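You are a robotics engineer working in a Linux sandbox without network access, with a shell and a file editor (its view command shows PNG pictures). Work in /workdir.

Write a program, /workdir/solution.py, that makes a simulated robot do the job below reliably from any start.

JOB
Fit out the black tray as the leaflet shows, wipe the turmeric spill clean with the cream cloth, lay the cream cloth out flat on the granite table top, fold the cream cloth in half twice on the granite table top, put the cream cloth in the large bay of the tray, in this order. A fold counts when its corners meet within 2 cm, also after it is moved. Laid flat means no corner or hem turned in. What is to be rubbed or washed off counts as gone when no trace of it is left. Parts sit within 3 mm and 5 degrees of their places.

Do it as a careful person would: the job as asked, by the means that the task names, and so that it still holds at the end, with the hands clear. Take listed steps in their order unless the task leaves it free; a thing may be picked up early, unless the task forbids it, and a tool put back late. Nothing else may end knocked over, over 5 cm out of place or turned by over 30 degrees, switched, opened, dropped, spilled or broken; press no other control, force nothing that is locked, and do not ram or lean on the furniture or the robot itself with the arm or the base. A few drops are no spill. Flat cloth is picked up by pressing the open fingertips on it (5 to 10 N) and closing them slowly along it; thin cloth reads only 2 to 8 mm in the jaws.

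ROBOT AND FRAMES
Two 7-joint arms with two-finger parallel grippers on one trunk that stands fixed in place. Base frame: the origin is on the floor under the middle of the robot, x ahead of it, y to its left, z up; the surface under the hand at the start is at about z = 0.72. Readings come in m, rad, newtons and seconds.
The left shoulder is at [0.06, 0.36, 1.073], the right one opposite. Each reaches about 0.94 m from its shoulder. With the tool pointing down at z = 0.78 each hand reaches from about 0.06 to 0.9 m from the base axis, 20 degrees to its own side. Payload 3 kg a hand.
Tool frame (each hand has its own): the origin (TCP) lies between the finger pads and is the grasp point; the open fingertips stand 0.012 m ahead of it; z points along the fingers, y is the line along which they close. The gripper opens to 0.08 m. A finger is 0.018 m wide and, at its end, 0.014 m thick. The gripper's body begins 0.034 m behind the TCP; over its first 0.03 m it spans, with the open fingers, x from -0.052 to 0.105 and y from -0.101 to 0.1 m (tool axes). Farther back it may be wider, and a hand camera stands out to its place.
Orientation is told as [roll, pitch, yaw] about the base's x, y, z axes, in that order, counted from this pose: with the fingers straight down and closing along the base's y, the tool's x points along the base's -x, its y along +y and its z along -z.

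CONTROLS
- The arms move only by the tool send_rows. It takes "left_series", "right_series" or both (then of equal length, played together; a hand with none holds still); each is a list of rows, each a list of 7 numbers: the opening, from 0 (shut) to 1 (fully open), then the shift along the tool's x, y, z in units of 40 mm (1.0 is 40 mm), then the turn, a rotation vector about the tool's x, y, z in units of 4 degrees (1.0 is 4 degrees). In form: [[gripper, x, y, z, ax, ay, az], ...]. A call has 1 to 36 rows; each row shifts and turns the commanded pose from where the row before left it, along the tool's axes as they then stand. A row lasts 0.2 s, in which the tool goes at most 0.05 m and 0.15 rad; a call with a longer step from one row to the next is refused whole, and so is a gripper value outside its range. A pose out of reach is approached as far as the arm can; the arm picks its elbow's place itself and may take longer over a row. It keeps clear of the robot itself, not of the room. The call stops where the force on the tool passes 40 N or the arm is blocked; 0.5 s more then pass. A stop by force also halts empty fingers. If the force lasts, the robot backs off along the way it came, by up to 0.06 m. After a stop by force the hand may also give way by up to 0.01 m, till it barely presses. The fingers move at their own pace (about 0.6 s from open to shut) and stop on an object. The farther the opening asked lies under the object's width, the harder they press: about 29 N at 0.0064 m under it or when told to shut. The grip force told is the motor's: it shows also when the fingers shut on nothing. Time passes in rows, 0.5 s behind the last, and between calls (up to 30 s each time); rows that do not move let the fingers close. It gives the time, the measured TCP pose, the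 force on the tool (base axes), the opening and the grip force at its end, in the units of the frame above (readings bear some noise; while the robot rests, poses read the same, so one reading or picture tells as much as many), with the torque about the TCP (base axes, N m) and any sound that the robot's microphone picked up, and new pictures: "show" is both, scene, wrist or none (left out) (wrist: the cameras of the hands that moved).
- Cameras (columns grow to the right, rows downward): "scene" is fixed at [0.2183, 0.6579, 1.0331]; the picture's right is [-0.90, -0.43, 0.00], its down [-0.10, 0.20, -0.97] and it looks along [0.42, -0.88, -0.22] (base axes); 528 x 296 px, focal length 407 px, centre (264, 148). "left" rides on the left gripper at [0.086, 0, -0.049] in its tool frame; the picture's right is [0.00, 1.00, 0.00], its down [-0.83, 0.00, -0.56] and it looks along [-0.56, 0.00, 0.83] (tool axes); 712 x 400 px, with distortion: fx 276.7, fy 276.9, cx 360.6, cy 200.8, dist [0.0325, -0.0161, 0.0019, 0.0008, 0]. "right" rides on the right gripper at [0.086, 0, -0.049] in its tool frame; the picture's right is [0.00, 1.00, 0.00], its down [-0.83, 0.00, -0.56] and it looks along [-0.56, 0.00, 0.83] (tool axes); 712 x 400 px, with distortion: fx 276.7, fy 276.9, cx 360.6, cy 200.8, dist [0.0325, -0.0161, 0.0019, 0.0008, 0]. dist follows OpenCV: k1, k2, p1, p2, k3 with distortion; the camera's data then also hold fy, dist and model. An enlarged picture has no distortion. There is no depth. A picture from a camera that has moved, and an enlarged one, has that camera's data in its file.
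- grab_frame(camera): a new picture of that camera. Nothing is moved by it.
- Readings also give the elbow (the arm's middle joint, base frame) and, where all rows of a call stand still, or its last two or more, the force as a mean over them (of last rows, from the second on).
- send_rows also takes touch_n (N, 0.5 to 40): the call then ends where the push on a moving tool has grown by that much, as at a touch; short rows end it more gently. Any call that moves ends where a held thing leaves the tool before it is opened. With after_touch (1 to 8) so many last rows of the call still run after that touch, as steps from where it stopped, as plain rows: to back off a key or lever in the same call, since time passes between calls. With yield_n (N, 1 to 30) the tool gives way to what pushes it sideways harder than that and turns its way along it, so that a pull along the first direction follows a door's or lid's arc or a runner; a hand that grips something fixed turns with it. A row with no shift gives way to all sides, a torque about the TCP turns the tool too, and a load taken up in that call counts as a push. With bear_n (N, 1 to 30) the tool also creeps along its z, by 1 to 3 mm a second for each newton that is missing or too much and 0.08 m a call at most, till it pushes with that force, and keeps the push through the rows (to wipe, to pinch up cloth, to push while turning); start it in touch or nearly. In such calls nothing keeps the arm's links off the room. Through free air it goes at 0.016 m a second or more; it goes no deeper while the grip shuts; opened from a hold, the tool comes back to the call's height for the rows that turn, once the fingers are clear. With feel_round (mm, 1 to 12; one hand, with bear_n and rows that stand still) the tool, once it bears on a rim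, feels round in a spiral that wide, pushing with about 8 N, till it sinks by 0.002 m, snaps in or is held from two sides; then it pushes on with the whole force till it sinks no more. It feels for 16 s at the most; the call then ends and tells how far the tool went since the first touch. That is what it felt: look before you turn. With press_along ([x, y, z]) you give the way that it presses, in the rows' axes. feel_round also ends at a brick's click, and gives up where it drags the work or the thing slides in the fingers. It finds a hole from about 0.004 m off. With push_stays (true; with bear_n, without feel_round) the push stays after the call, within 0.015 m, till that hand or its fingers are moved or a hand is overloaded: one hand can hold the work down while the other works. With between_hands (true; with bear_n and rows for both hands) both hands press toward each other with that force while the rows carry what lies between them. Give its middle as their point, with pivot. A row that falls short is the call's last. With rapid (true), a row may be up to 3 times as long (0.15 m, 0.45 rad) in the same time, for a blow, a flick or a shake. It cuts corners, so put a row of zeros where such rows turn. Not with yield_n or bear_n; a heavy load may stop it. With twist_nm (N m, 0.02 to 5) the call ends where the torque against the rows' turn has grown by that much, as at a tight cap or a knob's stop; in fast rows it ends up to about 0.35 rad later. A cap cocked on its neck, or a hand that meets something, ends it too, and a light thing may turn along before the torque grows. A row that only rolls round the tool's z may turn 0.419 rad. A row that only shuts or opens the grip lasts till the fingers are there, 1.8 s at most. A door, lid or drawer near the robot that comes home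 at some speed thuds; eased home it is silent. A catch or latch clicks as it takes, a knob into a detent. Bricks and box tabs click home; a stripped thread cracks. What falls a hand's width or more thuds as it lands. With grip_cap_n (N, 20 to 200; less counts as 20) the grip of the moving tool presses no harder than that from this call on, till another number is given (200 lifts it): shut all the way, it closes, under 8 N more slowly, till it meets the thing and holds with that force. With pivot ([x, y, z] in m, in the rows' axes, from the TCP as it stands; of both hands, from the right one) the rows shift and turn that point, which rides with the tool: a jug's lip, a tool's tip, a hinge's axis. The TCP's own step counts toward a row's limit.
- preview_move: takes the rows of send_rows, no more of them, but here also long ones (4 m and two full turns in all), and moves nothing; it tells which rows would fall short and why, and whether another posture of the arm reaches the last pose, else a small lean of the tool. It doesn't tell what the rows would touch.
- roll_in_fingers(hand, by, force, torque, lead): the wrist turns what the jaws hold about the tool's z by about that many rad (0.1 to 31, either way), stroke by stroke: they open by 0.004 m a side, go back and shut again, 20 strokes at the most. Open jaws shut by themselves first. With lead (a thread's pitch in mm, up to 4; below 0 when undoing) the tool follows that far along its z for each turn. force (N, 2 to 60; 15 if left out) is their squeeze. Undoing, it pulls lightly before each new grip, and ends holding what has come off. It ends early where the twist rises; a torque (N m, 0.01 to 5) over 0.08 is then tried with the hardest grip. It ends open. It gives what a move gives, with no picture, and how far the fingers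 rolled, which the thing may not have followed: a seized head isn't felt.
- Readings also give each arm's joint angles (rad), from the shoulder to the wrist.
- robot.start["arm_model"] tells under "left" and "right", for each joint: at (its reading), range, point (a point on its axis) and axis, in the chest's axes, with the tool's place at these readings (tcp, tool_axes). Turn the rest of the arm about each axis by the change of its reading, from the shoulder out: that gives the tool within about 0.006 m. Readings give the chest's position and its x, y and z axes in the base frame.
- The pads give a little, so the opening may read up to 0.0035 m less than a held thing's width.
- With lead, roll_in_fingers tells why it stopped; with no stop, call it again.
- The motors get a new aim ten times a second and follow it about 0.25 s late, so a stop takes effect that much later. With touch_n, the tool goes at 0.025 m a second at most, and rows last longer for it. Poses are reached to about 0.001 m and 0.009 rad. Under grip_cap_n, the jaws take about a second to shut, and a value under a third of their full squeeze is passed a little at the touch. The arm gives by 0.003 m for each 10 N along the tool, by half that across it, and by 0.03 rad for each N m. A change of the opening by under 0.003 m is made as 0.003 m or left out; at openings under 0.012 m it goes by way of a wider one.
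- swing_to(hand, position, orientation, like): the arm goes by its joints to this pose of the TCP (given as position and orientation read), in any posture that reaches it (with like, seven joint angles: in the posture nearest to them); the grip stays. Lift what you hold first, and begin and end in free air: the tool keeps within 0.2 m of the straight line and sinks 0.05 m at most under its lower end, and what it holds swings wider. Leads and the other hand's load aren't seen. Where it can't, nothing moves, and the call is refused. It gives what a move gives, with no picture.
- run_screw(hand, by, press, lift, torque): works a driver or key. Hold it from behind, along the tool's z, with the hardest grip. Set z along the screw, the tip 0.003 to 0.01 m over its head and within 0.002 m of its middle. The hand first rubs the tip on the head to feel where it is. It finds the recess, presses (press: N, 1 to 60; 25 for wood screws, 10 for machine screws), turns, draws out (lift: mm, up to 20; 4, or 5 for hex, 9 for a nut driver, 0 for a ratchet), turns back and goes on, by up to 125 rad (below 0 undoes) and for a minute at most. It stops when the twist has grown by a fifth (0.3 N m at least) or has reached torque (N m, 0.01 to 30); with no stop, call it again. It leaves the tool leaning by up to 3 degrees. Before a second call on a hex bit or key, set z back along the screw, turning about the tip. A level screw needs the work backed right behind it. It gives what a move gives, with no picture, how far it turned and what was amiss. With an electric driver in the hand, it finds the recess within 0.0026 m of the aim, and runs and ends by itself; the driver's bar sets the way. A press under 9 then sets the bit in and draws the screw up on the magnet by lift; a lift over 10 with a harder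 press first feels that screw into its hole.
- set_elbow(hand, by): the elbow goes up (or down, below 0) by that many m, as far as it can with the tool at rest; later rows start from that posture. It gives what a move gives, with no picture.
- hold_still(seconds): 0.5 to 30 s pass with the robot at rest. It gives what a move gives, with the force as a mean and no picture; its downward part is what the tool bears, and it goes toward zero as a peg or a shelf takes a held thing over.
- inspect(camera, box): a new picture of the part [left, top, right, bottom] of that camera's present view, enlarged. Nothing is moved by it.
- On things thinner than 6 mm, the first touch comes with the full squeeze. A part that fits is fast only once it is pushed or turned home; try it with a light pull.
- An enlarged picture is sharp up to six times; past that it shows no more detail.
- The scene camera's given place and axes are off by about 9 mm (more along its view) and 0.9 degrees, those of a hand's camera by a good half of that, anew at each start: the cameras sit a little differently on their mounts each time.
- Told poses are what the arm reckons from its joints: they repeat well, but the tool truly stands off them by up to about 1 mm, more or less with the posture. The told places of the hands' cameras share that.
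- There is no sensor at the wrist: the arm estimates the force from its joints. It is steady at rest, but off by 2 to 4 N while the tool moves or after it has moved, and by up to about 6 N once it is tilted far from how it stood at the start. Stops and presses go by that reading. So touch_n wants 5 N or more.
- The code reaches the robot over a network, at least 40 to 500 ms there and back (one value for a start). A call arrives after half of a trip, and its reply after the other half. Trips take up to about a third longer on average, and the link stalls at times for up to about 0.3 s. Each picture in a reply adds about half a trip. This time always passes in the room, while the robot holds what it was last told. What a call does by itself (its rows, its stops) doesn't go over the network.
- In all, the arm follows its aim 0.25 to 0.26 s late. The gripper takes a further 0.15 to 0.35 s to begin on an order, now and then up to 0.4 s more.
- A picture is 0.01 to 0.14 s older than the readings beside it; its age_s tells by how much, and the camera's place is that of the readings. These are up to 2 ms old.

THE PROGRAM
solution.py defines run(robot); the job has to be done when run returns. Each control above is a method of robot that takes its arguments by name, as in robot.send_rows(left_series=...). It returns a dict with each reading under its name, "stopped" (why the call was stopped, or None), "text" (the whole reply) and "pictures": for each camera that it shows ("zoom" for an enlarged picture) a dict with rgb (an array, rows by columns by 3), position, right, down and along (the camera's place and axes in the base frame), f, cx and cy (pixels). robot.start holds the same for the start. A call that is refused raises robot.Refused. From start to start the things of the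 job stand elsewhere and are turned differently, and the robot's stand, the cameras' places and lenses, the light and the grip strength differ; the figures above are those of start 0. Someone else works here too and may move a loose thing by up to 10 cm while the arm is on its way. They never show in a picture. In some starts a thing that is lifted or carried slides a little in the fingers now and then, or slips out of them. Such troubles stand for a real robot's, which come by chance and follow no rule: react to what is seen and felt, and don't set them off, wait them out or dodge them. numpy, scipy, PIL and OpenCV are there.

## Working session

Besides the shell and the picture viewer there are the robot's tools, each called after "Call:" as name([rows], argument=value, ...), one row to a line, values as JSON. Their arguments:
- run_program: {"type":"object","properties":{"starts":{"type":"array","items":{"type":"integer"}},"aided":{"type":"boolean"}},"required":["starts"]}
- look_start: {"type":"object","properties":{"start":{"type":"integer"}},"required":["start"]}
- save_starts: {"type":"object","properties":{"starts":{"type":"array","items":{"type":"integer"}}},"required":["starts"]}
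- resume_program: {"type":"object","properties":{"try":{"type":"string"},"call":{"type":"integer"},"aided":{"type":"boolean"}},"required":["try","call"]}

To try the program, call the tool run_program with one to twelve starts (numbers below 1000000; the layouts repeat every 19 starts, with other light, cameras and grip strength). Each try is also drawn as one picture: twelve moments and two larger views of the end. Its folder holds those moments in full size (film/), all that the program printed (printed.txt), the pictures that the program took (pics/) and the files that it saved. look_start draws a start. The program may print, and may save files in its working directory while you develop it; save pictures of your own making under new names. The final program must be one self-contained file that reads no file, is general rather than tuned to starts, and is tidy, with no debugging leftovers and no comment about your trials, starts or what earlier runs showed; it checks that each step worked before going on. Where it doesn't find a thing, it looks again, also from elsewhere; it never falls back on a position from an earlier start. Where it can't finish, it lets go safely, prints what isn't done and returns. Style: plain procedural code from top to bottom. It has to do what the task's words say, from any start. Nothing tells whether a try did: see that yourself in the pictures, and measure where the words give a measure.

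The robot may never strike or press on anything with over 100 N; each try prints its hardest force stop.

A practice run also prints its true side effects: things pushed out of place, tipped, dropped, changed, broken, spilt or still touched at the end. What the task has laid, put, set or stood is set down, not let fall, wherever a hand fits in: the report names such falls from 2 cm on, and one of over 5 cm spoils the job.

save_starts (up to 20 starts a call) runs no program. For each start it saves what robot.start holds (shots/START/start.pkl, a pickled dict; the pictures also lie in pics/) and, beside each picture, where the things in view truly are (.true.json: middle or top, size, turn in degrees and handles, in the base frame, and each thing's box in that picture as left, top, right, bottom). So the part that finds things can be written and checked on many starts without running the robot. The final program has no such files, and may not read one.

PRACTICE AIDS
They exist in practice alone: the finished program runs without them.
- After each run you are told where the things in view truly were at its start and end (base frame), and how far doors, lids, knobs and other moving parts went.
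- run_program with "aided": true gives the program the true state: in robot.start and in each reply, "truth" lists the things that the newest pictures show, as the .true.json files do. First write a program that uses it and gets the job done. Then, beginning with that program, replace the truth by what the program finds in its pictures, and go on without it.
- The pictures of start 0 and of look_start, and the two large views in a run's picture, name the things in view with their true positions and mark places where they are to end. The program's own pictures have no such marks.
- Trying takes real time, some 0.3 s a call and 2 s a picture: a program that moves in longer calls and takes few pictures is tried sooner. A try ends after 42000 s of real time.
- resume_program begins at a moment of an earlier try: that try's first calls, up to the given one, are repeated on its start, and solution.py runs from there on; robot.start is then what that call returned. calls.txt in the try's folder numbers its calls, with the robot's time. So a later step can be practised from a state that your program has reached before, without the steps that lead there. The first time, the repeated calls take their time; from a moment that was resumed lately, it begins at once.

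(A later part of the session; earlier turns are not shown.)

View /workdir/view/a.png

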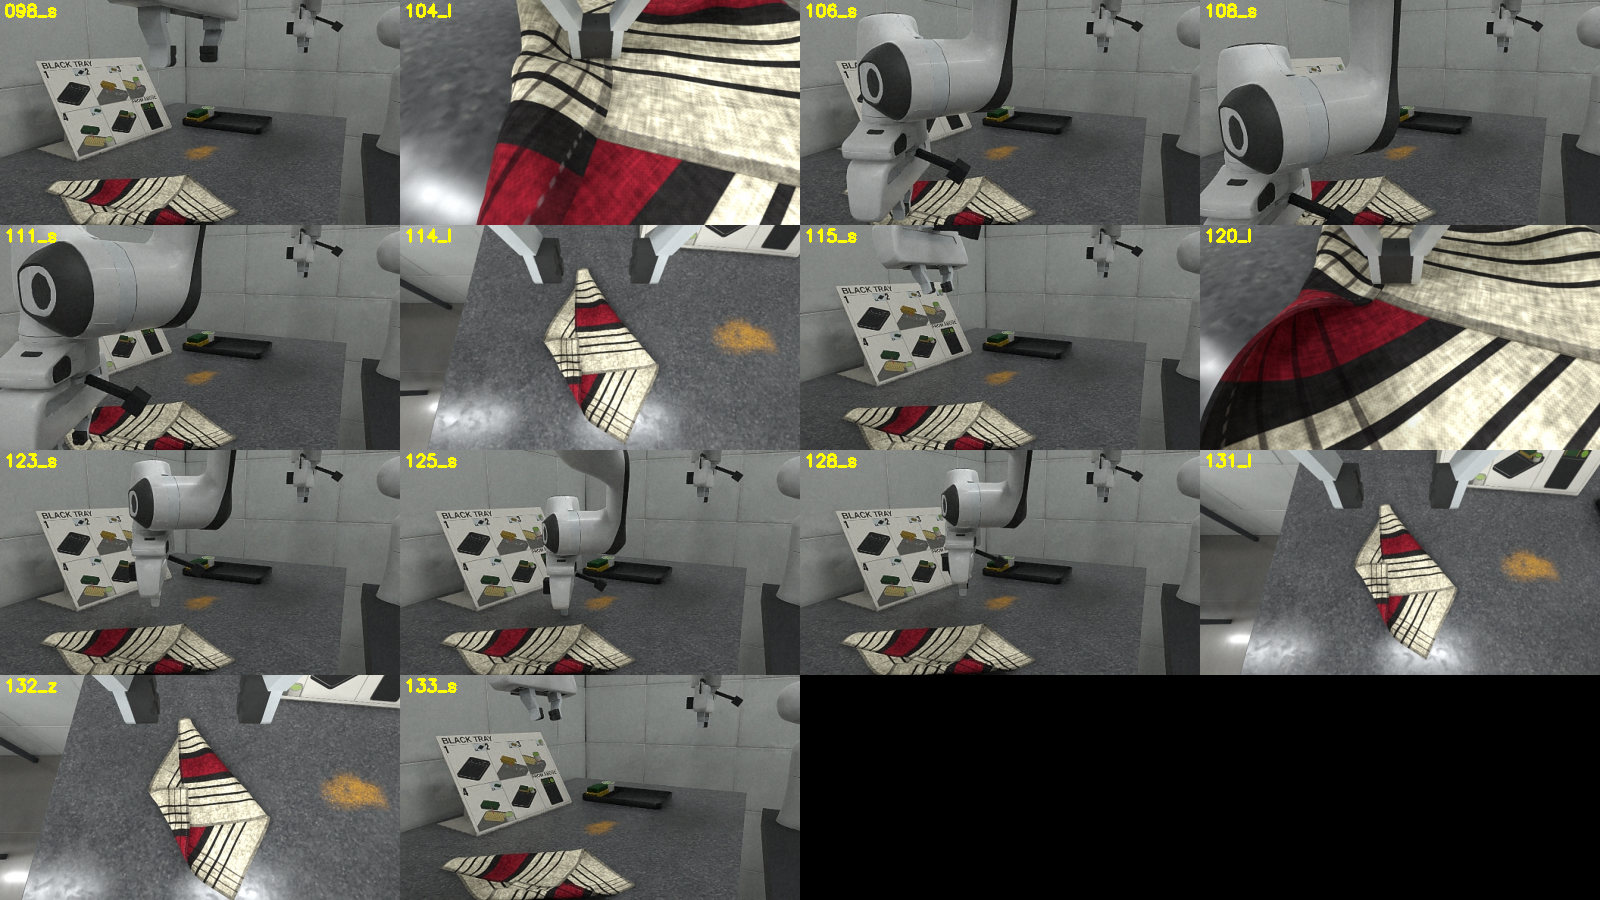

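```bash
cd /workdir && ls && wc -l src/* dev/* && cat src/10_base.py
```

```text
__pycache__
dev
pics
runs
shots
solution.py
src
start0
view
  345 src/10_base.py
  251 src/20_find.py
  345 src/30_parts.py
   14 src/90_run.py
    3 dev/build.sh
   63 dev/cal.py
    4 dev/cal004.pkl
   25 dev/e1.py
   12 dev/e2.py
   17 dev/e3.py
   13 dev/ed.py
   12 dev/geo.py
   15 dev/h.py
   54 dev/lib0.py
   21 dev/load.py
   16 dev/mont.py
   14 dev/pics.py
   16 dev/resume.py
   20 dev/t.py
   15 dev/t2.py
   10 dev/tab.py
   37 dev/wrap.py
   18 dev/x1.py
   26 dev/x2.py
   27 dev/x3.py
   15 dev/xl.py
 1408 total
"""Fit out the tray, wipe up the spill, then spread, fold and stow the cloth."""

import cv2
import numpy as np
from scipy import ndimage
from scipy.optimize import least_squares
from scipy.spatial.transform import Rotation

HANDS = ("left", "right")
SIDE = {"left": 1.0, "right": -1.0}
OTHER = {"left": "right", "right": "left"}
TABLE = 0.72                # height of the table top
TIP = 0.012                 # fingertips ahead of the TCP
JAW = 0.08                  # full opening
TRAVEL = TABLE + 0.16       # TCP height that clears everything but the leaflet
UP = np.array([0.0, 0.0, 1.0])

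state = {}                  # the robot, its last reading and what has been seen so far


# ---------------------------------------------------------------- geometry

def unit(vector):
    vector = np.asarray(vector, float)
    return vector / max(np.linalg.norm(vector), 1e-9)


def heading(vector):
    return float(np.arctan2(vector[1], vector[0]))


def direction(angle):
    return np.array([np.cos(angle), np.sin(angle)])


def left_of(vector):
    return np.array([-vector[1], vector[0]])


def wrap(angle, period=2 * np.pi):
    return (angle + period / 2) % period - period / 2


def at(xy, z):
    return np.array([xy[0], xy[1], z], float)


def spin(yaw):
    return Rotation.from_euler("z", yaw).as_matrix()


def tool(yaw=0.0, lean=0.0):
    """Tool axes: fingers down, leant toward the camera's side, then turned by yaw."""
    return spin(yaw) @ Rotation.from_euler("y", lean).as_matrix() @ np.diag([-1.0, 1.0, -1.0])


def tool_yaw(axes):
    return heading(axes[:, 1]) - np.pi / 2


def shoulder(hand):
    return np.array([0.06, 0.36 * SIDE[hand], 1.073])


def wrist_twist(hand, position, yaw):
    """How far the last joint stands from the middle of its range."""
    return wrap(yaw - heading(at(position, 0) - shoulder(hand)) + SIDE[hand] * np.pi / 4)


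def reachable(hand, position, axes):
    to_flange = position - 0.207 * axes[:, 2] - shoulder(hand)
    along = to_flange @ axes[:, 2]
    across = np.linalg.norm(to_flange - along * axes[:, 2])
    stretch = np.hypot(along, across - 0.088)
    return 0.2 < stretch < 0.705 and abs(wrist_twist(hand, position, tool_yaw(axes))) < 2.55


def easy_yaw(hand, position, yaw):
    """Of a yaw and its opposite, the one that is easier on the wrist."""
    return min((yaw, yaw + np.pi), key=lambda y: abs(wrist_twist(hand, position, y)))


# ---------------------------------------------------------------- motion

def pose(hand):
    reading = state["reading"]
    turn = Rotation.from_euler("xyz", reading[hand + "_orientation"]).as_matrix()
    return np.array(reading[hand + "_position"], float), turn @ tool()


def opening(hand):
    return state["reading"][hand + "_grip_width"]


def force(hand):
    return np.array(state["reading"][hand + "_contact_force"], float)


def play(tracks, **options):
    """Take each hand through its list of (position, axes[, opening]), one pose a row."""
    series = {}
    for hand, track in tracks.items():
        position, axes = pose(hand)
        rows = []
        for point in track:
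            if len(point) > 2:
                state["grip"][hand] = point[2]
            shift = axes.T @ (point[0] - position) / 0.04
            turn = np.degrees(Rotation.from_matrix(axes.T @ point[1]).as_rotvec()) / 4
            grip = float(np.clip(state["grip"][hand] / JAW, 0, 1))
            rows.append([grip] + shift.tolist() + turn.tolist())
            position, axes = point[:2]
        series[hand + "_series"] = rows
    for first in range(0, len(rows), 36):
        batch = {name: every[first:first + 36] for name, every in series.items()}
        state["reading"] = state["robot"].send_rows(**batch, **options)
        if state["reading"]["stopped"] or "out of reach" in state["reading"]["text"]:
            return False
    return True


def between(hand, start, goal, shares):
    """Poses on the straight way between two poses; the wrist turns within its range."""
    yaws = [tool_yaw(axes) for _, axes in (start, goal)]
    bearings = [heading(position - shoulder(hand)) for position, _ in (start, goal)]
    turn = (wrist_twist(hand, goal[0], yaws[1]) + bearings[1]
            - wrist_twist(hand, start[0], yaws[0]) - bearings[0])
    tilt = Rotation.from_matrix((spin(turn) @ start[1]).T @ goal[1]).as_rotvec()
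    poses = [(start[0] + share * (goal[0] - start[0]),
              spin(share * turn) @ start[1] @ Rotation.from_rotvec(share * tilt).as_matrix())
             for share in shares]
    return poses, abs(turn) + np.linalg.norm(tilt)


def follow(paths, speed=0.2, settle=0, **options):
    """Take the hands together through equally many waypoints (position, axes)."""
    tracks = {hand: [pose(hand)] for hand in paths}
    for goals in zip(*paths.values()):
        count = 1
        for hand, goal in zip(paths, goals):
            start = tracks[hand][-1]
            count = max(count, np.linalg.norm(goal[0] - start[0]) / (0.2 * speed),
                        between(hand, start, goal, [])[1] / 0.14)
        count = int(np.ceil(count))
        for hand, goal in zip(paths, goals):
            shares = np.arange(1, count + 1) / count
            tracks[hand] += between(hand, tracks[hand][-1], goal, shares)[0]
    return play({hand: track[1:] + track[-1:] * settle for hand, track in tracks.items()},
                **options)


def move(hand, position, axes=None, speed=0.2, **options):
    axes = pose(hand)[1] if axes is None else axes
    return follow({hand: [(np.asarray(position, float), axes)]}, speed, **options)


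def rise(hand, height, speed=0.2):
    position = pose(hand)[0]
    if position[2] < height - 0.005:
        move(hand, at(position, height), speed=speed)


def set_jaws(hands, width, rows=3, **options):
    """Change the opening evenly over some rows, with the hands at rest."""
    tracks = {}
    for hand in hands:
        widths = np.linspace(opening(hand), width, rows + 1)[1:].tolist() + [width] * 2
        tracks[hand] = [(*pose(hand), w) for w in widths]
    return play(tracks, **options)


# ---------------------------------------------------------------- cameras

def make_view(picture, mount, grey):
    """A picture with its corrected camera; colours are scaled so that the granite reads 1."""
    axes = np.array([picture["right"], picture["down"], picture["along"]], float).T
    matrix = np.array([[picture["f"], 0, picture["cx"]],
                       [0, picture.get("fy", picture["f"]), picture["cy"]], [0, 0, 1.0]])
    return {"rgb": (picture["rgb"] / grey).astype(np.float32),
            "position": np.array(picture["position"], float) + axes @ mount[:3],
            "axes": axes @ Rotation.from_rotvec(mount[3:6]).as_matrix(),
            "matrix": matrix, "dist": np.array(picture.get("dist", np.zeros(5)), float)}


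def hand_view(hand, picture):
    view = make_view(picture, state["mount"][hand], state["grey"][hand])
    view["clear"] = ~finger_shade(view, hand)
    return view


def look(hand):
    return hand_view(hand, state["robot"].grab_frame(camera=hand)["pictures"][hand])


def project(view, points):
    local = (np.asarray(points) - view["position"]) @ view["axes"]
    depth = np.maximum(local[..., 2], 1e-3)
    x, y = local[..., 0] / depth, local[..., 1] / depth
    square = np.minimum(x * x + y * y, 3.0)
    k1, k2, p1, p2 = view["dist"][:4]
    radial = 1 + k1 * square + k2 * square ** 2
    u, v = np.clip(x, -2, 2), np.clip(y, -2, 2)
    x = x * radial + 2 * p1 * u * v + p2 * (square + 2 * u * u)
    y = y * radial + p1 * (square + 2 * v * v) + 2 * p2 * u * v
    matrix = view["matrix"]
    return np.stack([x * matrix[0, 0] + matrix[0, 2], y * matrix[1, 1] + matrix[1, 2]], -1)


def cast(view, pixels, z):
    """Where the rays through some pixels meet the level z."""
    pixels = np.asarray(pixels, float).reshape(-1, 1, 2)
    flat = cv2.undistortPoints(pixels, view["matrix"], view["dist"]).reshape(-1, 2)
    rays = np.c_[flat, np.ones(len(flat))] @ view["axes"].T
    reach = (z - view["position"][2]) / np.minimum(rays[:, 2], -1e-3)
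    return view["position"] + rays * reach[:, None]


def make_grid(centre, half, step):
    """A map of part of the table: rows run along x, columns along y."""
    half = np.ones(2) * half
    return {"origin": np.asarray(centre[:2], float) - half, "step": step,
            "shape": tuple(np.round(2 * half / step).astype(int) + 1)}


def to_world(grid, cells):
    return grid["origin"] + np.asarray(cells, float) * grid["step"]


def to_cells(grid, points):
    return (np.asarray(points, float)[..., :2] - grid["origin"]) / grid["step"]


def grid_points(grid):
    return to_world(grid, np.moveaxis(np.indices(grid["shape"]), 0, -1))


def sample(view, points):
    """The colours at an array of world points, and which of these points are in sight."""
    pixels = project(view, points).astype(np.float32)
    clear = view.get("clear", np.ones(view["rgb"].shape[:2], bool)).astype(np.float32)
    seen = cv2.remap(clear, pixels, None, cv2.INTER_LINEAR) > 0.99
    return cv2.remap(view["rgb"], pixels, None, cv2.INTER_LINEAR), seen


def top_view(view, grid, z=TABLE):
    return sample(view, np.dstack([grid_points(grid), np.full(grid["shape"], z)]))


def box_corners(low, high):
    return np.array([[x, y, z] for x in (low[0], high[0]) for y in (low[1], high[1])
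                     for z in (low[2], high[2])])


def silhouette(view, points):
    """The pixels covered by the convex body with these corners."""
    mask = np.zeros(view["rgb"].shape[:2], np.uint8)
    pixels = np.clip(project(view, points), -5000, 5000).astype(np.int32)
    cv2.fillConvexPoly(mask, cv2.convexHull(pixels), 1)
    return mask > 0


def finger_shade(view, hand):
    """The pixels that a hand's own fingers cover."""
    position, axes = pose(hand)
    inner = opening(hand) / 2
    finger = np.vstack([box_corners((-0.011, inner - 0.001, -0.012), (0.011, inner + 0.017, 0.013)),
                        box_corners((-0.012, inner, -0.032), (0.012, inner + 0.028, -0.022))])
    return np.logical_or(*[silhouette(view, position + (finger * [1, side, 1]) @ axes.T)
                           for side in (1, -1)])


def blobs(mask, least=1):
    """The connected patches of a mask with at least so many pixels, largest first."""
    labels, _ = ndimage.label(mask, np.ones((3, 3)))
    sizes = np.bincount(labels.ravel())[1:]
    return [labels == i + 1 for i in np.argsort(-sizes)[:12] if sizes[i] >= least]


def morph(mask, operation, radius):
    disc = cv2.getStructuringElement(cv2.MORPH_ELLIPSE, (2 * radius + 1, 2 * radius + 1))
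    return cv2.morphologyEx(mask.astype(np.uint8), operation, disc) > 0


def blur(image, sigma):
    return cv2.GaussianBlur(image.astype(np.float32), (0, 0), sigma)


def match_speckle(views, grid):
    """Pixel pairs that show the same speck of granite in two views."""
    maps = []
    for view in views:
        rgb, seen = top_view(view, grid)
        grey = rgb.mean(2) / np.median(rgb[seen])
        maps.append((blur(grey, 1) - blur(grey, 5), seen))
    half, slack = 18, 24
    reach = half + slack
    pairs = []
    for row in range(reach, grid["shape"][0] - reach, 24):
        for column in range(reach, grid["shape"][1] - reach, 24):
            patch = np.s_[row - half:row + half + 1, column - half:column + half + 1]
            around = np.s_[row - reach:row + reach + 1, column - reach:column + reach + 1]
            if not all(seen[patch].all() for _, seen in maps) or maps[0][0][patch].std() > 0.09:
                continue
            score = cv2.matchTemplate(maps[1][0][around], maps[0][0][patch], cv2.TM_CCOEFF_NORMED)
            i, j = np.unravel_index(score.argmax(), score.shape)
            if score[i, j] < 0.5 or min(i, j) == 0 or max(i, j) == 2 * slack:
                continue
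            fine = [0.5 * (a - c) / (a - 2 * b + c - 1e-9)
                    for a, b, c in (score[i - 1:i + 2, j], score[i, j - 1:j + 2])]
            cells = [(row, column), (row + i - slack + fine[0], column + j - slack + fine[1])]
            pairs.append([project(view, at(to_world(grid, cell), TABLE))
                          for view, cell in zip(views, cells)])
    return np.array(pairs).reshape(-1, 2, 2)


def fit_mount(pictures, centre):
    """The shift and turn of a camera on its mount, and the granite's colour in it."""
    grid = make_grid(centre, 0.3, 0.001)
    views = [make_view(picture, np.zeros(6), 1.0) for picture in pictures]
    matches = {(a, b): match_speckle((views[a], views[b]), grid)
               for b in range(len(views)) for a in range(b)}
    matches = {key: pairs for key, pairs in matches.items() if len(pairs)}
    if sum(len(pairs) for pairs in matches.values()) < 40:
        raise RuntimeError("the hand cameras show too little of the table to be calibrated")
    # Unknown are the mount, the table's height and the arm's own small error in each view.
    spread = np.array([0.005] * 3 + [0.007] * 3 + [0.001]
                      + ([0.0005] * 3 + [0.0015] * 3) * len(pictures))

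    def misfit(guess):
        trial = [make_view({**picture, "rgb": np.zeros(3)}, guess[:6] + error, 1.0)
                 for picture, error in zip(pictures, guess[7:].reshape(-1, 6))]
        z = TABLE + guess[6]
        gaps = [(cast(trial[a], pairs[:, 0], z) - cast(trial[b], pairs[:, 1], z))[:, :2].ravel()
                for (a, b), pairs in matches.items()]
        return np.r_[weights * np.concatenate(gaps) / 0.0007, guess / spread], np.concatenate(gaps)

    guess, weights = np.zeros(len(spread)), 0.05
    for tolerance in (0.004, 0.002, 0.001, 0.0005, 0.0005):
        guess = least_squares(lambda g: misfit(g)[0], guess, x_scale=spread, max_nfev=4).x
        weights = 1 / (1 + (misfit(guess)[1] / tolerance) ** 2)
    guess[:3] -= guess[6] * views[0]["axes"][2]
    rgb, seen = top_view(views[0], make_grid((0.55, 0.0), (0.15, 0.45), 0.003))
    colours = rgb[seen]
    level = colours.sum(1) / np.median(colours.sum(1))
    return guess[:6], np.median(colours[abs(level - 1) < 0.25], axis=0)
```

```bash
cd /workdir && cat src/20_find.py
```

```text
# ---------------------------------------------------------------- finding rigid things

# Sizes, how deep the fingertips take each part, and its seat in the tray's frame,
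# whose origin lies on the table under the tray's middle and whose x points to the small bay.
PARTS = {
    "rack": {"size": (0.110, 0.052, 0.028), "depth": 0.009, "seat": (0.115, 0.037, 0.004)},
    "tub": {"size": (0.052, 0.052, 0.044), "depth": 0.015, "seat": (0.115, -0.063, 0.004)},
    "scourer": {"size": (0.095, 0.050, 0.020), "depth": 0.014, "seat": (0.115, 0.037, 0.032)},
}
TRAY_SIZE = np.array([0.32, 0.21, 0.026])
LARGE_BAY = np.array([-0.0425, 0.0, 0.004])
PINS = np.array([[0.115, 0.077, 0.015], [0.115, -0.003, 0.015]])
RING, RING_RADIUS = np.array([0.115, -0.063, 0.014]), 0.0308
LEAFLET_HALF, LEAFLET_SLOPE, LEAFLET_DEPTH, LEAFLET_HEIGHT = 0.21, 0.5, 0.195, 0.265

# Hue range in degrees, least saturation, least brightness.
COLOURS = {"rack": (40, 56, 0.45, 0.25), "tub": (66, 100, 0.38, 0.6),
           "scourer": (104, 150, 0.28, 0.12), "red": (335, 368, 0.45, 0.25)}


def hsv_of(rgb):
    return np.moveaxis(cv2.cvtColor(blur(rgb, 0.8), cv2.COLOR_RGB2HSV), 2, 0)


def coloured(rgb, name):
    hue, saturation, value = hsv_of(rgb)
    low, high, least_saturation, least_value = COLOURS[name]
    return ((hue - low) % 360 < high - low) & (saturation > least_saturation) & (value > least_value)


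def frame_on_table(xy, yaw):
    return at(xy, TABLE), spin(yaw)


def placed(frame, points):
    return frame[0] + np.asarray(points) @ frame[1].T


def within(frame, points):
    return (np.asarray(points) - frame[0]) @ frame[1]


def circle(radius, z=0.0, count=48):
    angles = np.arange(count) * 2 * np.pi / count
    return np.c_[radius * np.cos(angles), radius * np.sin(angles), np.full(count, z)]


def standing_box(size, margin=0.0):
    half = np.array(size[:2]) / 2 + margin
    return box_corners((-half[0], -half[1], 0), (half[0], half[1], size[2] + margin))


def find_leaflet(views):
    """The frame at the middle of the leaflet's front edge, with x pointing into it."""
    grid = make_grid((0.87, 0.0), (0.15, 0.6), 0.002)
    edge = np.zeros(grid["shape"], bool)
    for view in views:
        rgb, seen = top_view(view, grid)
        _, saturation, value = hsv_of(rgb)
        white = morph(seen & (value > 1.4) & (saturation < 0.125), cv2.MORPH_CLOSE, 1)
        for patch in blobs(white, 600):
            edge |= patch & (np.cumsum(patch, 0) == 1) & np.roll(seen, 2, 0)
    edge = to_world(grid, np.argwhere(edge.T)[:, ::-1])
    lines = [np.polyfit((a[1], b[1]), (a[0], b[0]), 1)
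             for a in edge[::10] for b in edge[::10] if b[1] - a[1] > 0.1]
    edge = max((edge[abs(np.polyval(line, edge[:, 1]) - edge[:, 0]) < 0.004] for line in lines),
               key=len, default=edge[:0])
    edge = max((edge[abs(edge[:, 1] - y) < LEAFLET_HALF + 0.01] for y in edge[:, 1]),
               key=len, default=edge)
    if len(edge) < 100 or np.ptp(edge[:, 1]) < 1.7 * LEAFLET_HALF:
        return None
    slope, offset = np.polyfit(edge[:, 1], edge[:, 0], 1)
    middle = (edge[0, 1] + edge[-1, 1]) / 2
    return frame_on_table((slope * middle + offset - 0.003, middle), -np.arctan(slope))


def leaflet_shade(view, margin=0.0):
    corners = [(x, side * (LEAFLET_HALF + margin), z) for side in (1, -1) for x, z in
               ((-margin, 0), (LEAFLET_DEPTH + margin, 0),
                (LEAFLET_SLOPE * LEAFLET_HEIGHT - margin, LEAFLET_HEIGHT + margin))]
    corners = placed(state["leaflet"], corners)
    edges = np.concatenate([np.linspace(a, b, 12) for a in corners for b in corners])
    ahead = edges[(edges - view["position"]) @ view["axes"][:, 2] > 0.03]
    return silhouette(view, ahead) if len(ahead) else np.zeros(view["rgb"].shape[:2], bool)


def leaflet_gap(points):
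    """How far each point lies outside the leaflet and its stand."""
    x, y, z = np.moveaxis(within(state["leaflet"], points), -1, 0)
    front = (LEAFLET_SLOPE * z - x) / np.hypot(1, LEAFLET_SLOPE)
    return np.max([front, abs(y) - LEAFLET_HALF - 0.005, z - LEAFLET_HEIGHT], axis=0)


def box_gap(frame, size, points):
    """How far each point lies outside a box that stands on a frame."""
    half = np.array(size) / 2
    return (abs(within(frame, points) - half * UP) - half).max(-1)


def brightness(view, points):
    rgb, seen = sample(view, np.asarray(points)[None])
    return np.where(seen[0], rgb[0].mean(1), np.nan)


def find_tray(view):
    """The tray's frame, roughly, from its dark outline and the light ring in its small bay."""
    grid = make_grid((0.62, -0.15), (0.38, 0.65), 0.002)
    rgb, seen = top_view(view, grid, TABLE + 0.018)
    _, saturation, value = hsv_of(rgb)
    dark = ndimage.binary_fill_holes(morph(seen & (value < 0.62) & (saturation < 0.3),
                                           cv2.MORPH_CLOSE, 2))
    for patch in blobs(morph(dark, cv2.MORPH_OPEN, 12), 10000):
        centre, sides, angle = cv2.minAreaRect(np.argwhere(patch).astype(np.float32))
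        if np.abs(np.sort(sides)[::-1] * grid["step"] - TRAY_SIZE[:2]).max() > 0.045:
            continue
        yaw = np.radians(angle + (90 if sides[0] < sides[1] else 0))
        frames = [frame_on_table(to_world(grid, centre), yaw + turn) for turn in (0, np.pi)]
        disc = np.vstack([circle(radius) for radius in np.arange(0.01, 0.034, 0.002)])
        ridges = {**view, "rgb": cv2.morphologyEx(view["rgb"], cv2.MORPH_TOPHAT, np.ones((7, 7)))}
        return max(frames, key=lambda f: np.nansum(brightness(ridges, placed(f, RING + disc)) ** 2))
    return None


def refine_tray(view, tray):
    """The tray's frame from a close view of its pins and ring."""
    grid = make_grid(placed(tray, PINS[1]), 0.15, 0.0005)
    rgb, seen = top_view(view, grid, TABLE + PINS[0, 2])
    grey = np.log(np.clip(rgb.mean(2), 0.25, 1.0))
    radii = np.hypot(*(np.indices((151, 151)) - 75)) * grid["step"]

    def contrast(light, dark):
        kernel = light / light.sum() - dark / dark.sum()
        return np.where(seen, cv2.filter2D(grey, -1, kernel.astype(np.float32)), -1)

    def peak(score, near, radius):
        close = np.linalg.norm(grid_points(grid) - near[:2], axis=2) < radius
        best = score[close].max()
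        top = blobs(close & (score > 0.9 * best)) if best > 0.15 else []
        return to_world(grid, np.argwhere(top[0]).mean(0)) if top else None

    ring_score = contrast(abs(radii - RING_RADIUS + 0.001) < 0.001,
                          abs(radii - RING_RADIUS - 0.001) < 0.001)
    pin_score = contrast(radii < 0.0035, abs(radii - 0.0055) < 0.0015)
    ring = peak(ring_score, placed(tray, RING), 0.025)
    if ring is None:
        return None
    shift = at(ring - placed(tray, RING)[:2], 0)
    pins = [peak(pin_score, placed(tray, pin) + shift, 0.012) for pin in PINS]
    if any(pin is None for pin in pins):
        return None
    found = np.array(pins + [cast(view, project(view, at(ring, TABLE + PINS[0, 2])),
                                  TABLE + RING[2])[0, :2]])
    model = np.vstack([PINS, RING])
    yaw = heading(found[0] - found[2]) - np.pi / 2
    origins = found - (model @ spin(yaw).T)[:, :2]
    log("tray", origins, np.degrees(yaw))
    if np.abs(origins - origins.mean(0)).max() > 0.002:
        return None
    return frame_on_table(origins.mean(0), yaw)


def tray_in_place(view, tray):
    """Whether the tray's rim, seen from above it, still runs where its frame says."""
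    steps = []
    for along, out in ((0, 1), (1, 0)):
        for side in (1, -1):
            rim = np.tile(TRAY_SIZE * [side / 2, side / 2, 1], (40, 1))
            rim[:, along] = np.linspace(-1, 1, 40) * (TRAY_SIZE[along] / 2 - 0.025)
            across = 0.0035 * side * np.eye(3)[out]
            step = (brightness(view, placed(tray, rim + across))
                    - brightness(view, placed(tray, rim - across)))
            steps.append(step[np.isfinite(step)])
    log("rim", [(len(s), np.round(np.median(s), 2)) for s in steps if len(s)])
    return all(np.median(step) > 0.12 for step in steps if len(step) >= 10)


def part_model(name, view, frame):
    """Points whose outline is that of the part's coloured patch."""
    if name == "rack":
        return standing_box(PARTS[name]["size"])
    if name == "scourer":
        round_off = 0.004
        core = standing_box(np.array(PARTS[name]["size"]) - 2 * round_off) + round_off * UP
        ball = [unit(step - 1) for step in np.indices((3, 3, 3)).reshape(3, -1).T]
        return (core[:, None] + round_off * np.array(ball)).reshape(-1, 3)
    # The soap lies a little under the tub's rim, which hides its near side.
    radius, rim, soap = 0.023, PARTS[name]["size"][2], 0.040
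    eye = within(frame, view["position"])
    visible = []
    for level, other in ((rim, soap), (soap, rim)):
        points = circle(radius, level, 72)
        crossing = eye + (points - eye) * (other - eye[2]) / (level - eye[2])
        visible.append(points[np.linalg.norm(crossing[:, :2], axis=1) <= radius])
    return np.vstack(visible)


def fit_outline(view, patch, name, frame, freedom):
    """Shift and turn a frame, by about `freedom` at most, till the part covers the patch."""
    ways = circle(1.0, count=72)[:, :2]
    pixels = np.argwhere(patch & ~morph(patch, cv2.MORPH_ERODE, 1) | patch & border(patch))[:, ::-1]
    spans = pixels @ ways.T
    outermost = pixels[spans.argmax(0)]
    hidden = morph(~view["clear"] | border(patch), cv2.MORPH_DILATE, 3)
    cut = hidden[outermost[:, 1], outermost[:, 0]]
    top = PARTS[name]["size"][2] * UP
    model = part_model(name, view, frame)
    spread = np.r_[freedom, 0.5]

    def moved(change):
        axes = frame[1] @ Rotation.from_rotvec(change[3:6]).as_matrix()
        return placed(frame, top + change[:3]) - axes @ top, axes

    def misfit(change):
        gap = (project(view, placed(moved(change), model)) @ ways.T).max(0) + change[6] - spans.max(0)
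        return np.r_[np.where(cut, np.minimum(gap, 0), gap), change / spread]

    fit = least_squares(misfit, np.zeros(7), x_scale=spread, loss="soft_l1",
                        bounds=(-4 * spread, 4 * spread))
    result = moved(fit.x)
    metres_per_pixel = np.linalg.norm(result[0] - view["position"]) / view["matrix"][0, 0]
    return result, float(np.sqrt(np.mean(fit.fun[:72] ** 2)) * metres_per_pixel), cut.mean()


def border(image):
    return np.pad(np.zeros(np.array(image.shape[:2]) - 2, bool), 1, constant_values=True)


def part_patches(view, name):
    mask = morph(coloured(view["rgb"], name) & view["clear"], cv2.MORPH_CLOSE, 2)
    return blobs(morph(mask, cv2.MORPH_OPEN, 1), 120)


def find_part(view, name, level=TABLE):
    """The frame under a part that stands upright on about the given level."""
    size = PARTS[name]["size"]
    best, least = None, 0.004
    for patch in part_patches(view, name)[:4]:
        pixels = np.argwhere(patch)[:, ::-1]
        points = cast(view, pixels, level + size[2])[:, :2]
        centre, sides, angle = cv2.minAreaRect(points.astype(np.float32))
        if leaflet_shade(view)[patch].all() and within(state["leaflet"], at(centre, 0))[0] > -0.02:
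            continue
        frame = at(centre, level), spin(np.radians(angle + (90 if sides[0] < sides[1] else 0)))
        frame, error, cut = fit_outline(view, patch, name, frame,
                                        (0.03, 0.03, 1e-5, 1e-4, 1e-4, 1e-4 if name == "tub" else 0.3))
        log("  part", name, frame[0], round(np.degrees(heading(frame[1][:, 0])), 1), round(error * 1000, 2), round(cut, 2))
        if error < least and cut < 0.35:
            best, least = frame, error
    return best
```

```bash
cd /workdir && cat src/30_parts.py src/90_run.py
```

```text
# ---------------------------------------------------------------- looking round

def rest_pose(hand):
    return np.array([0.36, 0.38 * SIDE[hand], TABLE + 0.3]), tool()


def park(*hands):
    away = [hand for hand in hands if np.linalg.norm(pose(hand)[0] - rest_pose(hand)[0]) > 0.02]
    for hand in away:
        rise(hand, TRAVEL)
    if away:
        follow({hand: [rest_pose(hand)] for hand in away})


def look_from(hand, position, axes):
    """Bring a hand's camera somewhere, keeping high on the way, and take a picture."""
    rise(hand, min(position[2], TRAVEL))
    move(hand, position, axes, settle=1)
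    return look(hand)


def survey():
    """Views over the whole table, taken one by one for as long as more are asked for."""
    for hand, x, y, lean in (("right", 0.46, -0.2, -0.15), ("left", 0.46, 0.2, -0.15),
                             ("right", 0.5, -0.05, 0.4), ("right", 0.6, -0.35, 0.2),
                             ("left", 0.55, 0.3, 0.4)):
        park(OTHER[hand])
        yield look_from(hand, (x, y, TABLE + 0.32), tool(0, lean))


def calibrate():
    """Learn how each hand camera sits from views of the granite, and find the leaflet."""
    stations = (((0.60, 0.20, 0.28), 0.0, 0.45), ((0.58, 0.36, 0.18), 1.5, 0.0),
                ((0.42, 0.19, 0.18), 2.7, 0.0), ((0.36, 0.36, 0.18), 0.5, 0.0),
                ((0.46, 0.20, 0.32), 0.0, -0.15))
    pictures = {hand: [] for hand in HANDS}
    for (x, y, height), inward, lean in stations:
        follow({hand: [(np.array([x, y * SIDE[hand], TABLE + height]),
                        tool(-inward * SIDE[hand], lean))] for hand in HANDS},
               settle=2, show="wrist")
        for hand in HANDS:
            pictures[hand].insert(0, state["reading"]["pictures"][hand])
    views = []
    for hand in HANDS:
        state["mount"][hand], state["grey"][hand] = fit_mount(pictures[hand], (0.5, 0.22 * SIDE[hand]))
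        log("mount", state["mount"][hand], state["grey"][hand])
        views.append(hand_view(hand, pictures[hand][0]))
    more = survey()
    while (leaflet := find_leaflet(views)) is None:
        views.append(next(more, None))
        if views[-1] is None:
            raise RuntimeError("the leaflet was not found")
    state["leaflet"] = leaflet
    log("leaflet", leaflet[0])
    for view in views:
        note_things(view)


def note_things(view):
    """Remember where a view shows the parts that are still loose, and an unknown tray."""
    for name in PARTS:
        if name not in state["seated"]:
            state["parts"][name] = find_part(view, name) or state["parts"].get(name)
    if state["tray"] is None:
        state["tray"] = find_tray(view)


def locate_tray():
    """Measure the tray from close above its small bay; search for it if it is not there."""
    views = survey()
    park("left")
    while True:
        tray = state["tray"]
        if tray is not None:
            over = placed(tray, (0.135, 0.005, 0.12))
            view = look_from("right", over, tool(easy_yaw("right", over, heading(tray[1][:, 0]))))
            state["tray"] = refine_tray(view, tray)
            if state["tray"] is not None:
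                return
        view = next(views, None)
        if view is None:
            raise RuntimeError("the tray was not found")
        note_things(view)


def locate_part(name):
    """Where a part was last seen; it is searched for if that is not known."""
    views = survey()
    while state["parts"].get(name) is None:
        view = next(views, None)
        if view is None:
            raise RuntimeError(f"the {name} was not found standing upright")
        note_things(view)
    return state["parts"][name]


# ---------------------------------------------------------------- fitting out the tray

def hand_outline(width):
    """Points on the outside of a hand with its jaws so far apart, in tool axes."""
    fingers = [(x, side * (width / 2 + y), z) for x in (-0.009, 0, 0.009) for side in (1, -1)
               for y, z in ((0, TIP), (0.014, TIP), (0.016, -0.01), (0.027, -0.028))]
    body = [(x, y, -0.035) for x in (-0.03, 0.03) for y in np.linspace(-0.101, 0.101, 9)]
    camera = [(0.105, y, -0.035) for y in (-0.025, 0.025)]
    return np.array(fingers + body + camera)


def plan_grasp(name, frame):
    """The plainest grasp that is in reach and clear of the part's neighbours."""
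    size, depth = PARTS[name]["size"], PARTS[name]["depth"]
    top = placed(frame, size[2] * UP)
    yaws = heading(frame[1][:, 0]) + np.arange(0, 2 * np.pi, np.pi / (12 if name == "tub" else 1))
    options = []
    for lean, roll in ((0, 0), (0.25, 0), (-0.25, 0), (0.5, 0), (-0.5, 0),
                       (0, 0.15), (0, -0.15), (0, 0.3), (0, -0.3)):
        for hand in HANDS:
            for yaw in yaws:
                axes = tool(yaw, lean) @ Rotation.from_euler("x", roll).as_matrix()
                direct = hand == "right" and lean == roll == 0
                sunk = depth if direct else min(0.014 + 0.02 * abs(roll), size[2] - 0.045 * abs(roll))
                position = top + (TIP - sunk) * UP
                if not all(reachable(hand, position + lift * UP, axes) for lift in (0, 0.07)):
                    continue
                for width in (size[1] + 0.018, size[1] + 0.008):
                    points = placed((position, axes), hand_outline(width))
                    gap = min([leaflet_gap(points).min()]
                              + [box_gap(other, PARTS[n]["size"], points).min()
                                 for n, other in state["parts"].items() if n != name and other])
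                    cost = (2 * (not direct) + 2 * abs(lean) + 8 * abs(roll) - 10 * width
                            + 0.2 * abs(wrist_twist(hand, position, yaw))
                            + 2000 * max(0, 0.004 - gap))
                    options.append({"cost": cost, "hand": hand, "position": position, "axes": axes,
                                    "width": width, "direct": direct, "roll": roll, "gap": gap})
    best = min(options, key=lambda option: option["cost"], default=None)
    if best is None or best["gap"] < -0.008:
        raise RuntimeError(f"the {name} lies where no hand can take it")
    return best


def pick_part(name):
    """Take hold of a part. Gives the grasp, or None where the part was not as expected."""
    frame = locate_part(name)
    for _ in range(4):
        grasp = plan_grasp(name, frame)
        hand = grasp["hand"]
        log("grasp", name, {k: v for k, v in grasp.items() if k != "axes"}, tool_yaw(grasp["axes"]))
        park(OTHER[hand])
        state["grip"][hand] = JAW
        over = grasp["position"] + 0.06 * UP
        if np.linalg.norm(pose(hand)[0] - over) > 0.05:
            rise(hand, TRAVEL)
            move(hand, at(over, TRAVEL), grasp["axes"])
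        view = look_from(hand, over, grasp["axes"])
        state["parts"][name] = None
        note_things(view)
        before, frame = frame, state["parts"][name]
        if frame is None:
            return None
        turn = 0 if name == "tub" else wrap(heading(frame[1][:, 0]) - heading(before[1][:, 0]), np.pi)
        if np.linalg.norm(frame[0] - before[0]) < 0.012 and abs(turn) < 0.15:
            break
    else:
        return None
    position, axes = grasp["position"] + frame[0] - before[0], spin(turn) @ grasp["axes"]
    state["grip"][hand] = grasp["width"]
    move(hand, position + 0.028 * UP, axes, settle=1)
    move(hand, position, axes, speed=0.03, touch_n=10)
    landed = pose(hand)[0][2] < position[2] + 0.004
    if landed:
        set_jaws([hand], 0.0, rows=1, grip_cap_n=25)
        state["reading"] = state["robot"].hold_still(seconds=0.5)
    state["parts"][name] = None
    if not (landed and holds_part(hand, name)):
        let_go(hand)
        return None
    position, axes = pose(hand)
    upright = axes.T @ spin(tool_yaw(axes))
    upright = Rotation.from_euler("x", grasp["roll"]).as_matrix() @ upright
    top = within((position, axes), placed(frame, PARTS[name]["size"][2] * UP)) * [1, 0, 1]
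    return {**grasp, "held": (top - upright[:, 2] * PARTS[name]["size"][2], upright)}


def holds_part(hand, name):
    return -0.014 < opening(hand) - PARTS[name]["size"][1] < 0.005


def let_go(hand, width=JAW):
    set_jaws([hand], width, rows=1)
    move(hand, pose(hand)[0] + 0.03 * UP, speed=0.08)


def measure_hold(hand, name, held, view):
    """How a part sits in the fingers now, as a frame in tool axes; None if it is not there."""
    hand_frame = pose(hand)
    frame = placed(hand_frame, held[0]), hand_frame[1] @ held[1]
    near = silhouette(view, placed(frame, standing_box(PARTS[name]["size"])))
    patches = [patch for patch in part_patches(view, name) if near[patch].mean() > 0.5]
    if not patches or not holds_part(hand, name):
        return None
    freedom = (0.006, 0.001, 0.004, 0.005, 0.08, 1e-4 if name == "tub" else 0.01)
    for _ in range(2):
        frame, error, cut = fit_outline(view, np.any(patches, axis=0), name, frame, freedom)
    now = within(hand_frame, frame[0]), hand_frame[1].T @ frame[1]
    log("hold", name, held[0], now[0], Rotation.from_matrix(held[1].T @ now[1]).as_rotvec(), error, cut)
    return now if error < 0.0015 else held


def hand_pose_for(frame, held):
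    """The pose of the hand that brings a held part to a frame."""
    axes = frame[1] @ held[1].T
    return frame[0] - axes @ held[0], axes


def carry(hand, name, held, goal):
    """Carry a part low over the table and round the leaflet, to just above a frame."""
    position, axes = pose(hand)
    start = placed((position, axes), held[0])
    lane = min(start[0], goal[0][0], state["leaflet"][0][0] - 0.11)
    route = np.array([start, (lane, start[1], 0), (lane, goal[0][1], 0), goal[0]])
    height = TABLE + 0.044
    tub = state["parts"].get("tub")
    if name != "tub":
        way = np.concatenate([np.linspace(a, b, 20) for a, b in zip(route, route[1:])])
        if tub is None or np.linalg.norm((way - tub[0])[:, :2], axis=1).min() < 0.095:
            height = TABLE + 0.06
    turns = [axes @ held[1]] * 2 + [goal[1]] * 2
    poses = [hand_pose_for((at(point, height), turn), held) for point, turn in zip(route, turns)]
    move(hand, *poses[0], speed=0.08)
    return holds_part(hand, name) and follow({hand: poses[1:]}, speed=0.15, settle=1)


def lower_part(hand, held, goal, clearance):
    """Lower a held part onto a frame till it touches; gives the height at which it stands."""
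    position, axes = hand_pose_for(goal, held)
    for _ in range(2):
        move(hand, position + clearance * UP, axes, speed=0.08, settle=2)
    move(hand, position - 0.002 * UP, axes, speed=0.01, touch_n=7)
    return pose(hand)[0][2] - position[2]


def free_spot(hand):
    """A frame on bare granite where both hands reach well."""
    grid = make_grid((0.5, 0.0), (0.22, 0.25), 0.004)
    points = np.dstack([grid_points(grid), np.full(grid["shape"], TABLE)])
    free = state["bare"].copy()
    for name, frame in state["parts"].items():
        if frame is not None:
            free &= box_gap(frame, PARTS[name]["size"], points) > 0.005
    room = ndimage.distance_transform_edt(np.pad(free, 1))[1:-1, 1:-1] * grid["step"]
    cost = np.linalg.norm(points[..., :2] - (0.55, 0.0), axis=2) + 10 * np.maximum(0, 0.085 - room)
    return frame_on_table(points.reshape(-1, 3)[cost.argmin()], 0.0)


def map_bare_granite():
    grid = make_grid((0.5, 0.0), (0.22, 0.25), 0.004)
    park("left")
    rgb, seen = top_view(look_from("right", (0.36, 0.0, TABLE + 0.32), tool(0, 0.1)), grid)
    _, saturation, value = hsv_of(rgb)
    state["bare"] = seen & ~morph((saturation > 0.1) | (value < 0.6), cv2.MORPH_OPEN, 1)


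def seat_of(name):
    return placed(state["tray"], PARTS[name]["seat"]), state["tray"][1] @ spin(np.pi / 2)


def press_home(name):
    """Push a part down with the fingertips on its top."""
    seat = seat_of(name)
    top = placed(seat, PARTS[name]["size"][2] * UP)
    set_jaws(["right"], 0.034, rows=1)
    move("right", top + (TIP + 0.013) * UP, speed=0.08)
    move("right", top + (TIP - 0.003) * UP, speed=0.015, touch_n=6)
    log("press", pose("right")[0][2] - TIP - top[2])
    if pose("right")[0][2] - TIP - top[2] < 0.007:
        play({"right": [pose("right")] * 8}, bear_n=28)
    log("press", pose("right")[0][2] - TIP - top[2])
    move("right", top + 0.04 * UP, speed=0.08)


def part_is_seated(name):
    """Look at a part from above its seat and measure how it sits."""
    seat = seat_of(name)
    over = placed(seat, (PARTS[name]["size"][2] + 0.07) * UP)
    state["grip"]["right"] = JAW
    view = look_from("right", over, tool(easy_yaw("right", over, heading(seat[1][:, 0]))))
    frame = find_part(view, name, seat[0][2])
    if frame is None:
        return False
    turn = 0 if name == "tub" else wrap(heading(frame[1][:, 0]) - heading(seat[1][:, 0]), np.pi)
    log("seated", name, frame[0] - seat[0], np.degrees(turn), tray_in_place(view, state["tray"]))
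    return np.linalg.norm(frame[0] - seat[0]) < 0.0022 and abs(turn) < np.radians(3)


def seat_part(name, held):
    """Bring the part in the right hand to its seat and let go of it there."""
    seat = seat_of(name)
    if abs(wrist_twist("right", seat[0], heading(seat[1][:, 0]))) > np.pi / 2:
        seat = seat[0], seat[1] @ spin(np.pi)
    if carry("right", name, held, seat):
        view = look("right")
        log(tray_in_place(view, state["tray"]))
        held = measure_hold("right", name, held, view)
    else:
        held = None
    if held is None:
        let_go("right")
        return False
    standing = lower_part("right", held, seat, 0.006 if name == "scourer" else 0.016)
    log("standing", standing)
    if standing > 0.007:
        play({"right": [pose("right")] * 4}, bear_n=10, feel_round=4)
    let_go("right", PARTS[name]["size"][1] + 0.01)
    if name != "scourer":
        press_home(name)
    return part_is_seated(name)


def relay_part(name, grasp):
    """Set a part down where the right hand can take it squarely."""
    hand, spot = grasp["hand"], free_spot(grasp["hand"])
    if carry(hand, name, grasp["held"], spot):
        lower_part(hand, grasp["held"], spot, 0.012)
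        state["parts"][name] = spot
    let_go(hand)


def fit_out_tray():
    locate_tray()
    for name in PARTS:
        for _ in range(8):
            if not plan_grasp(name, locate_part(name))["direct"]:
                map_bare_granite()
            grasp = pick_part(name)
            if grasp is None:
                continue
            if not grasp["direct"]:
                relay_part(name, grasp)
            elif seat_part(name, grasp["held"]):
                state["seated"].add(name)
                state["parts"][name] = seat_of(name)
                break
        else:
            raise RuntimeError(f"the {name} would not sit in its place")


def begin(robot):
    state.clear()
    state.update(robot=robot, reading=robot.start, grip={hand: JAW for hand in HANDS},
                 mount={}, grey={}, tray=None, parts={}, seated=set())


def run(robot):
    begin(robot)
    calibrate()
    fit_out_tray()
    park(*HANDS)
    dump_state()
```

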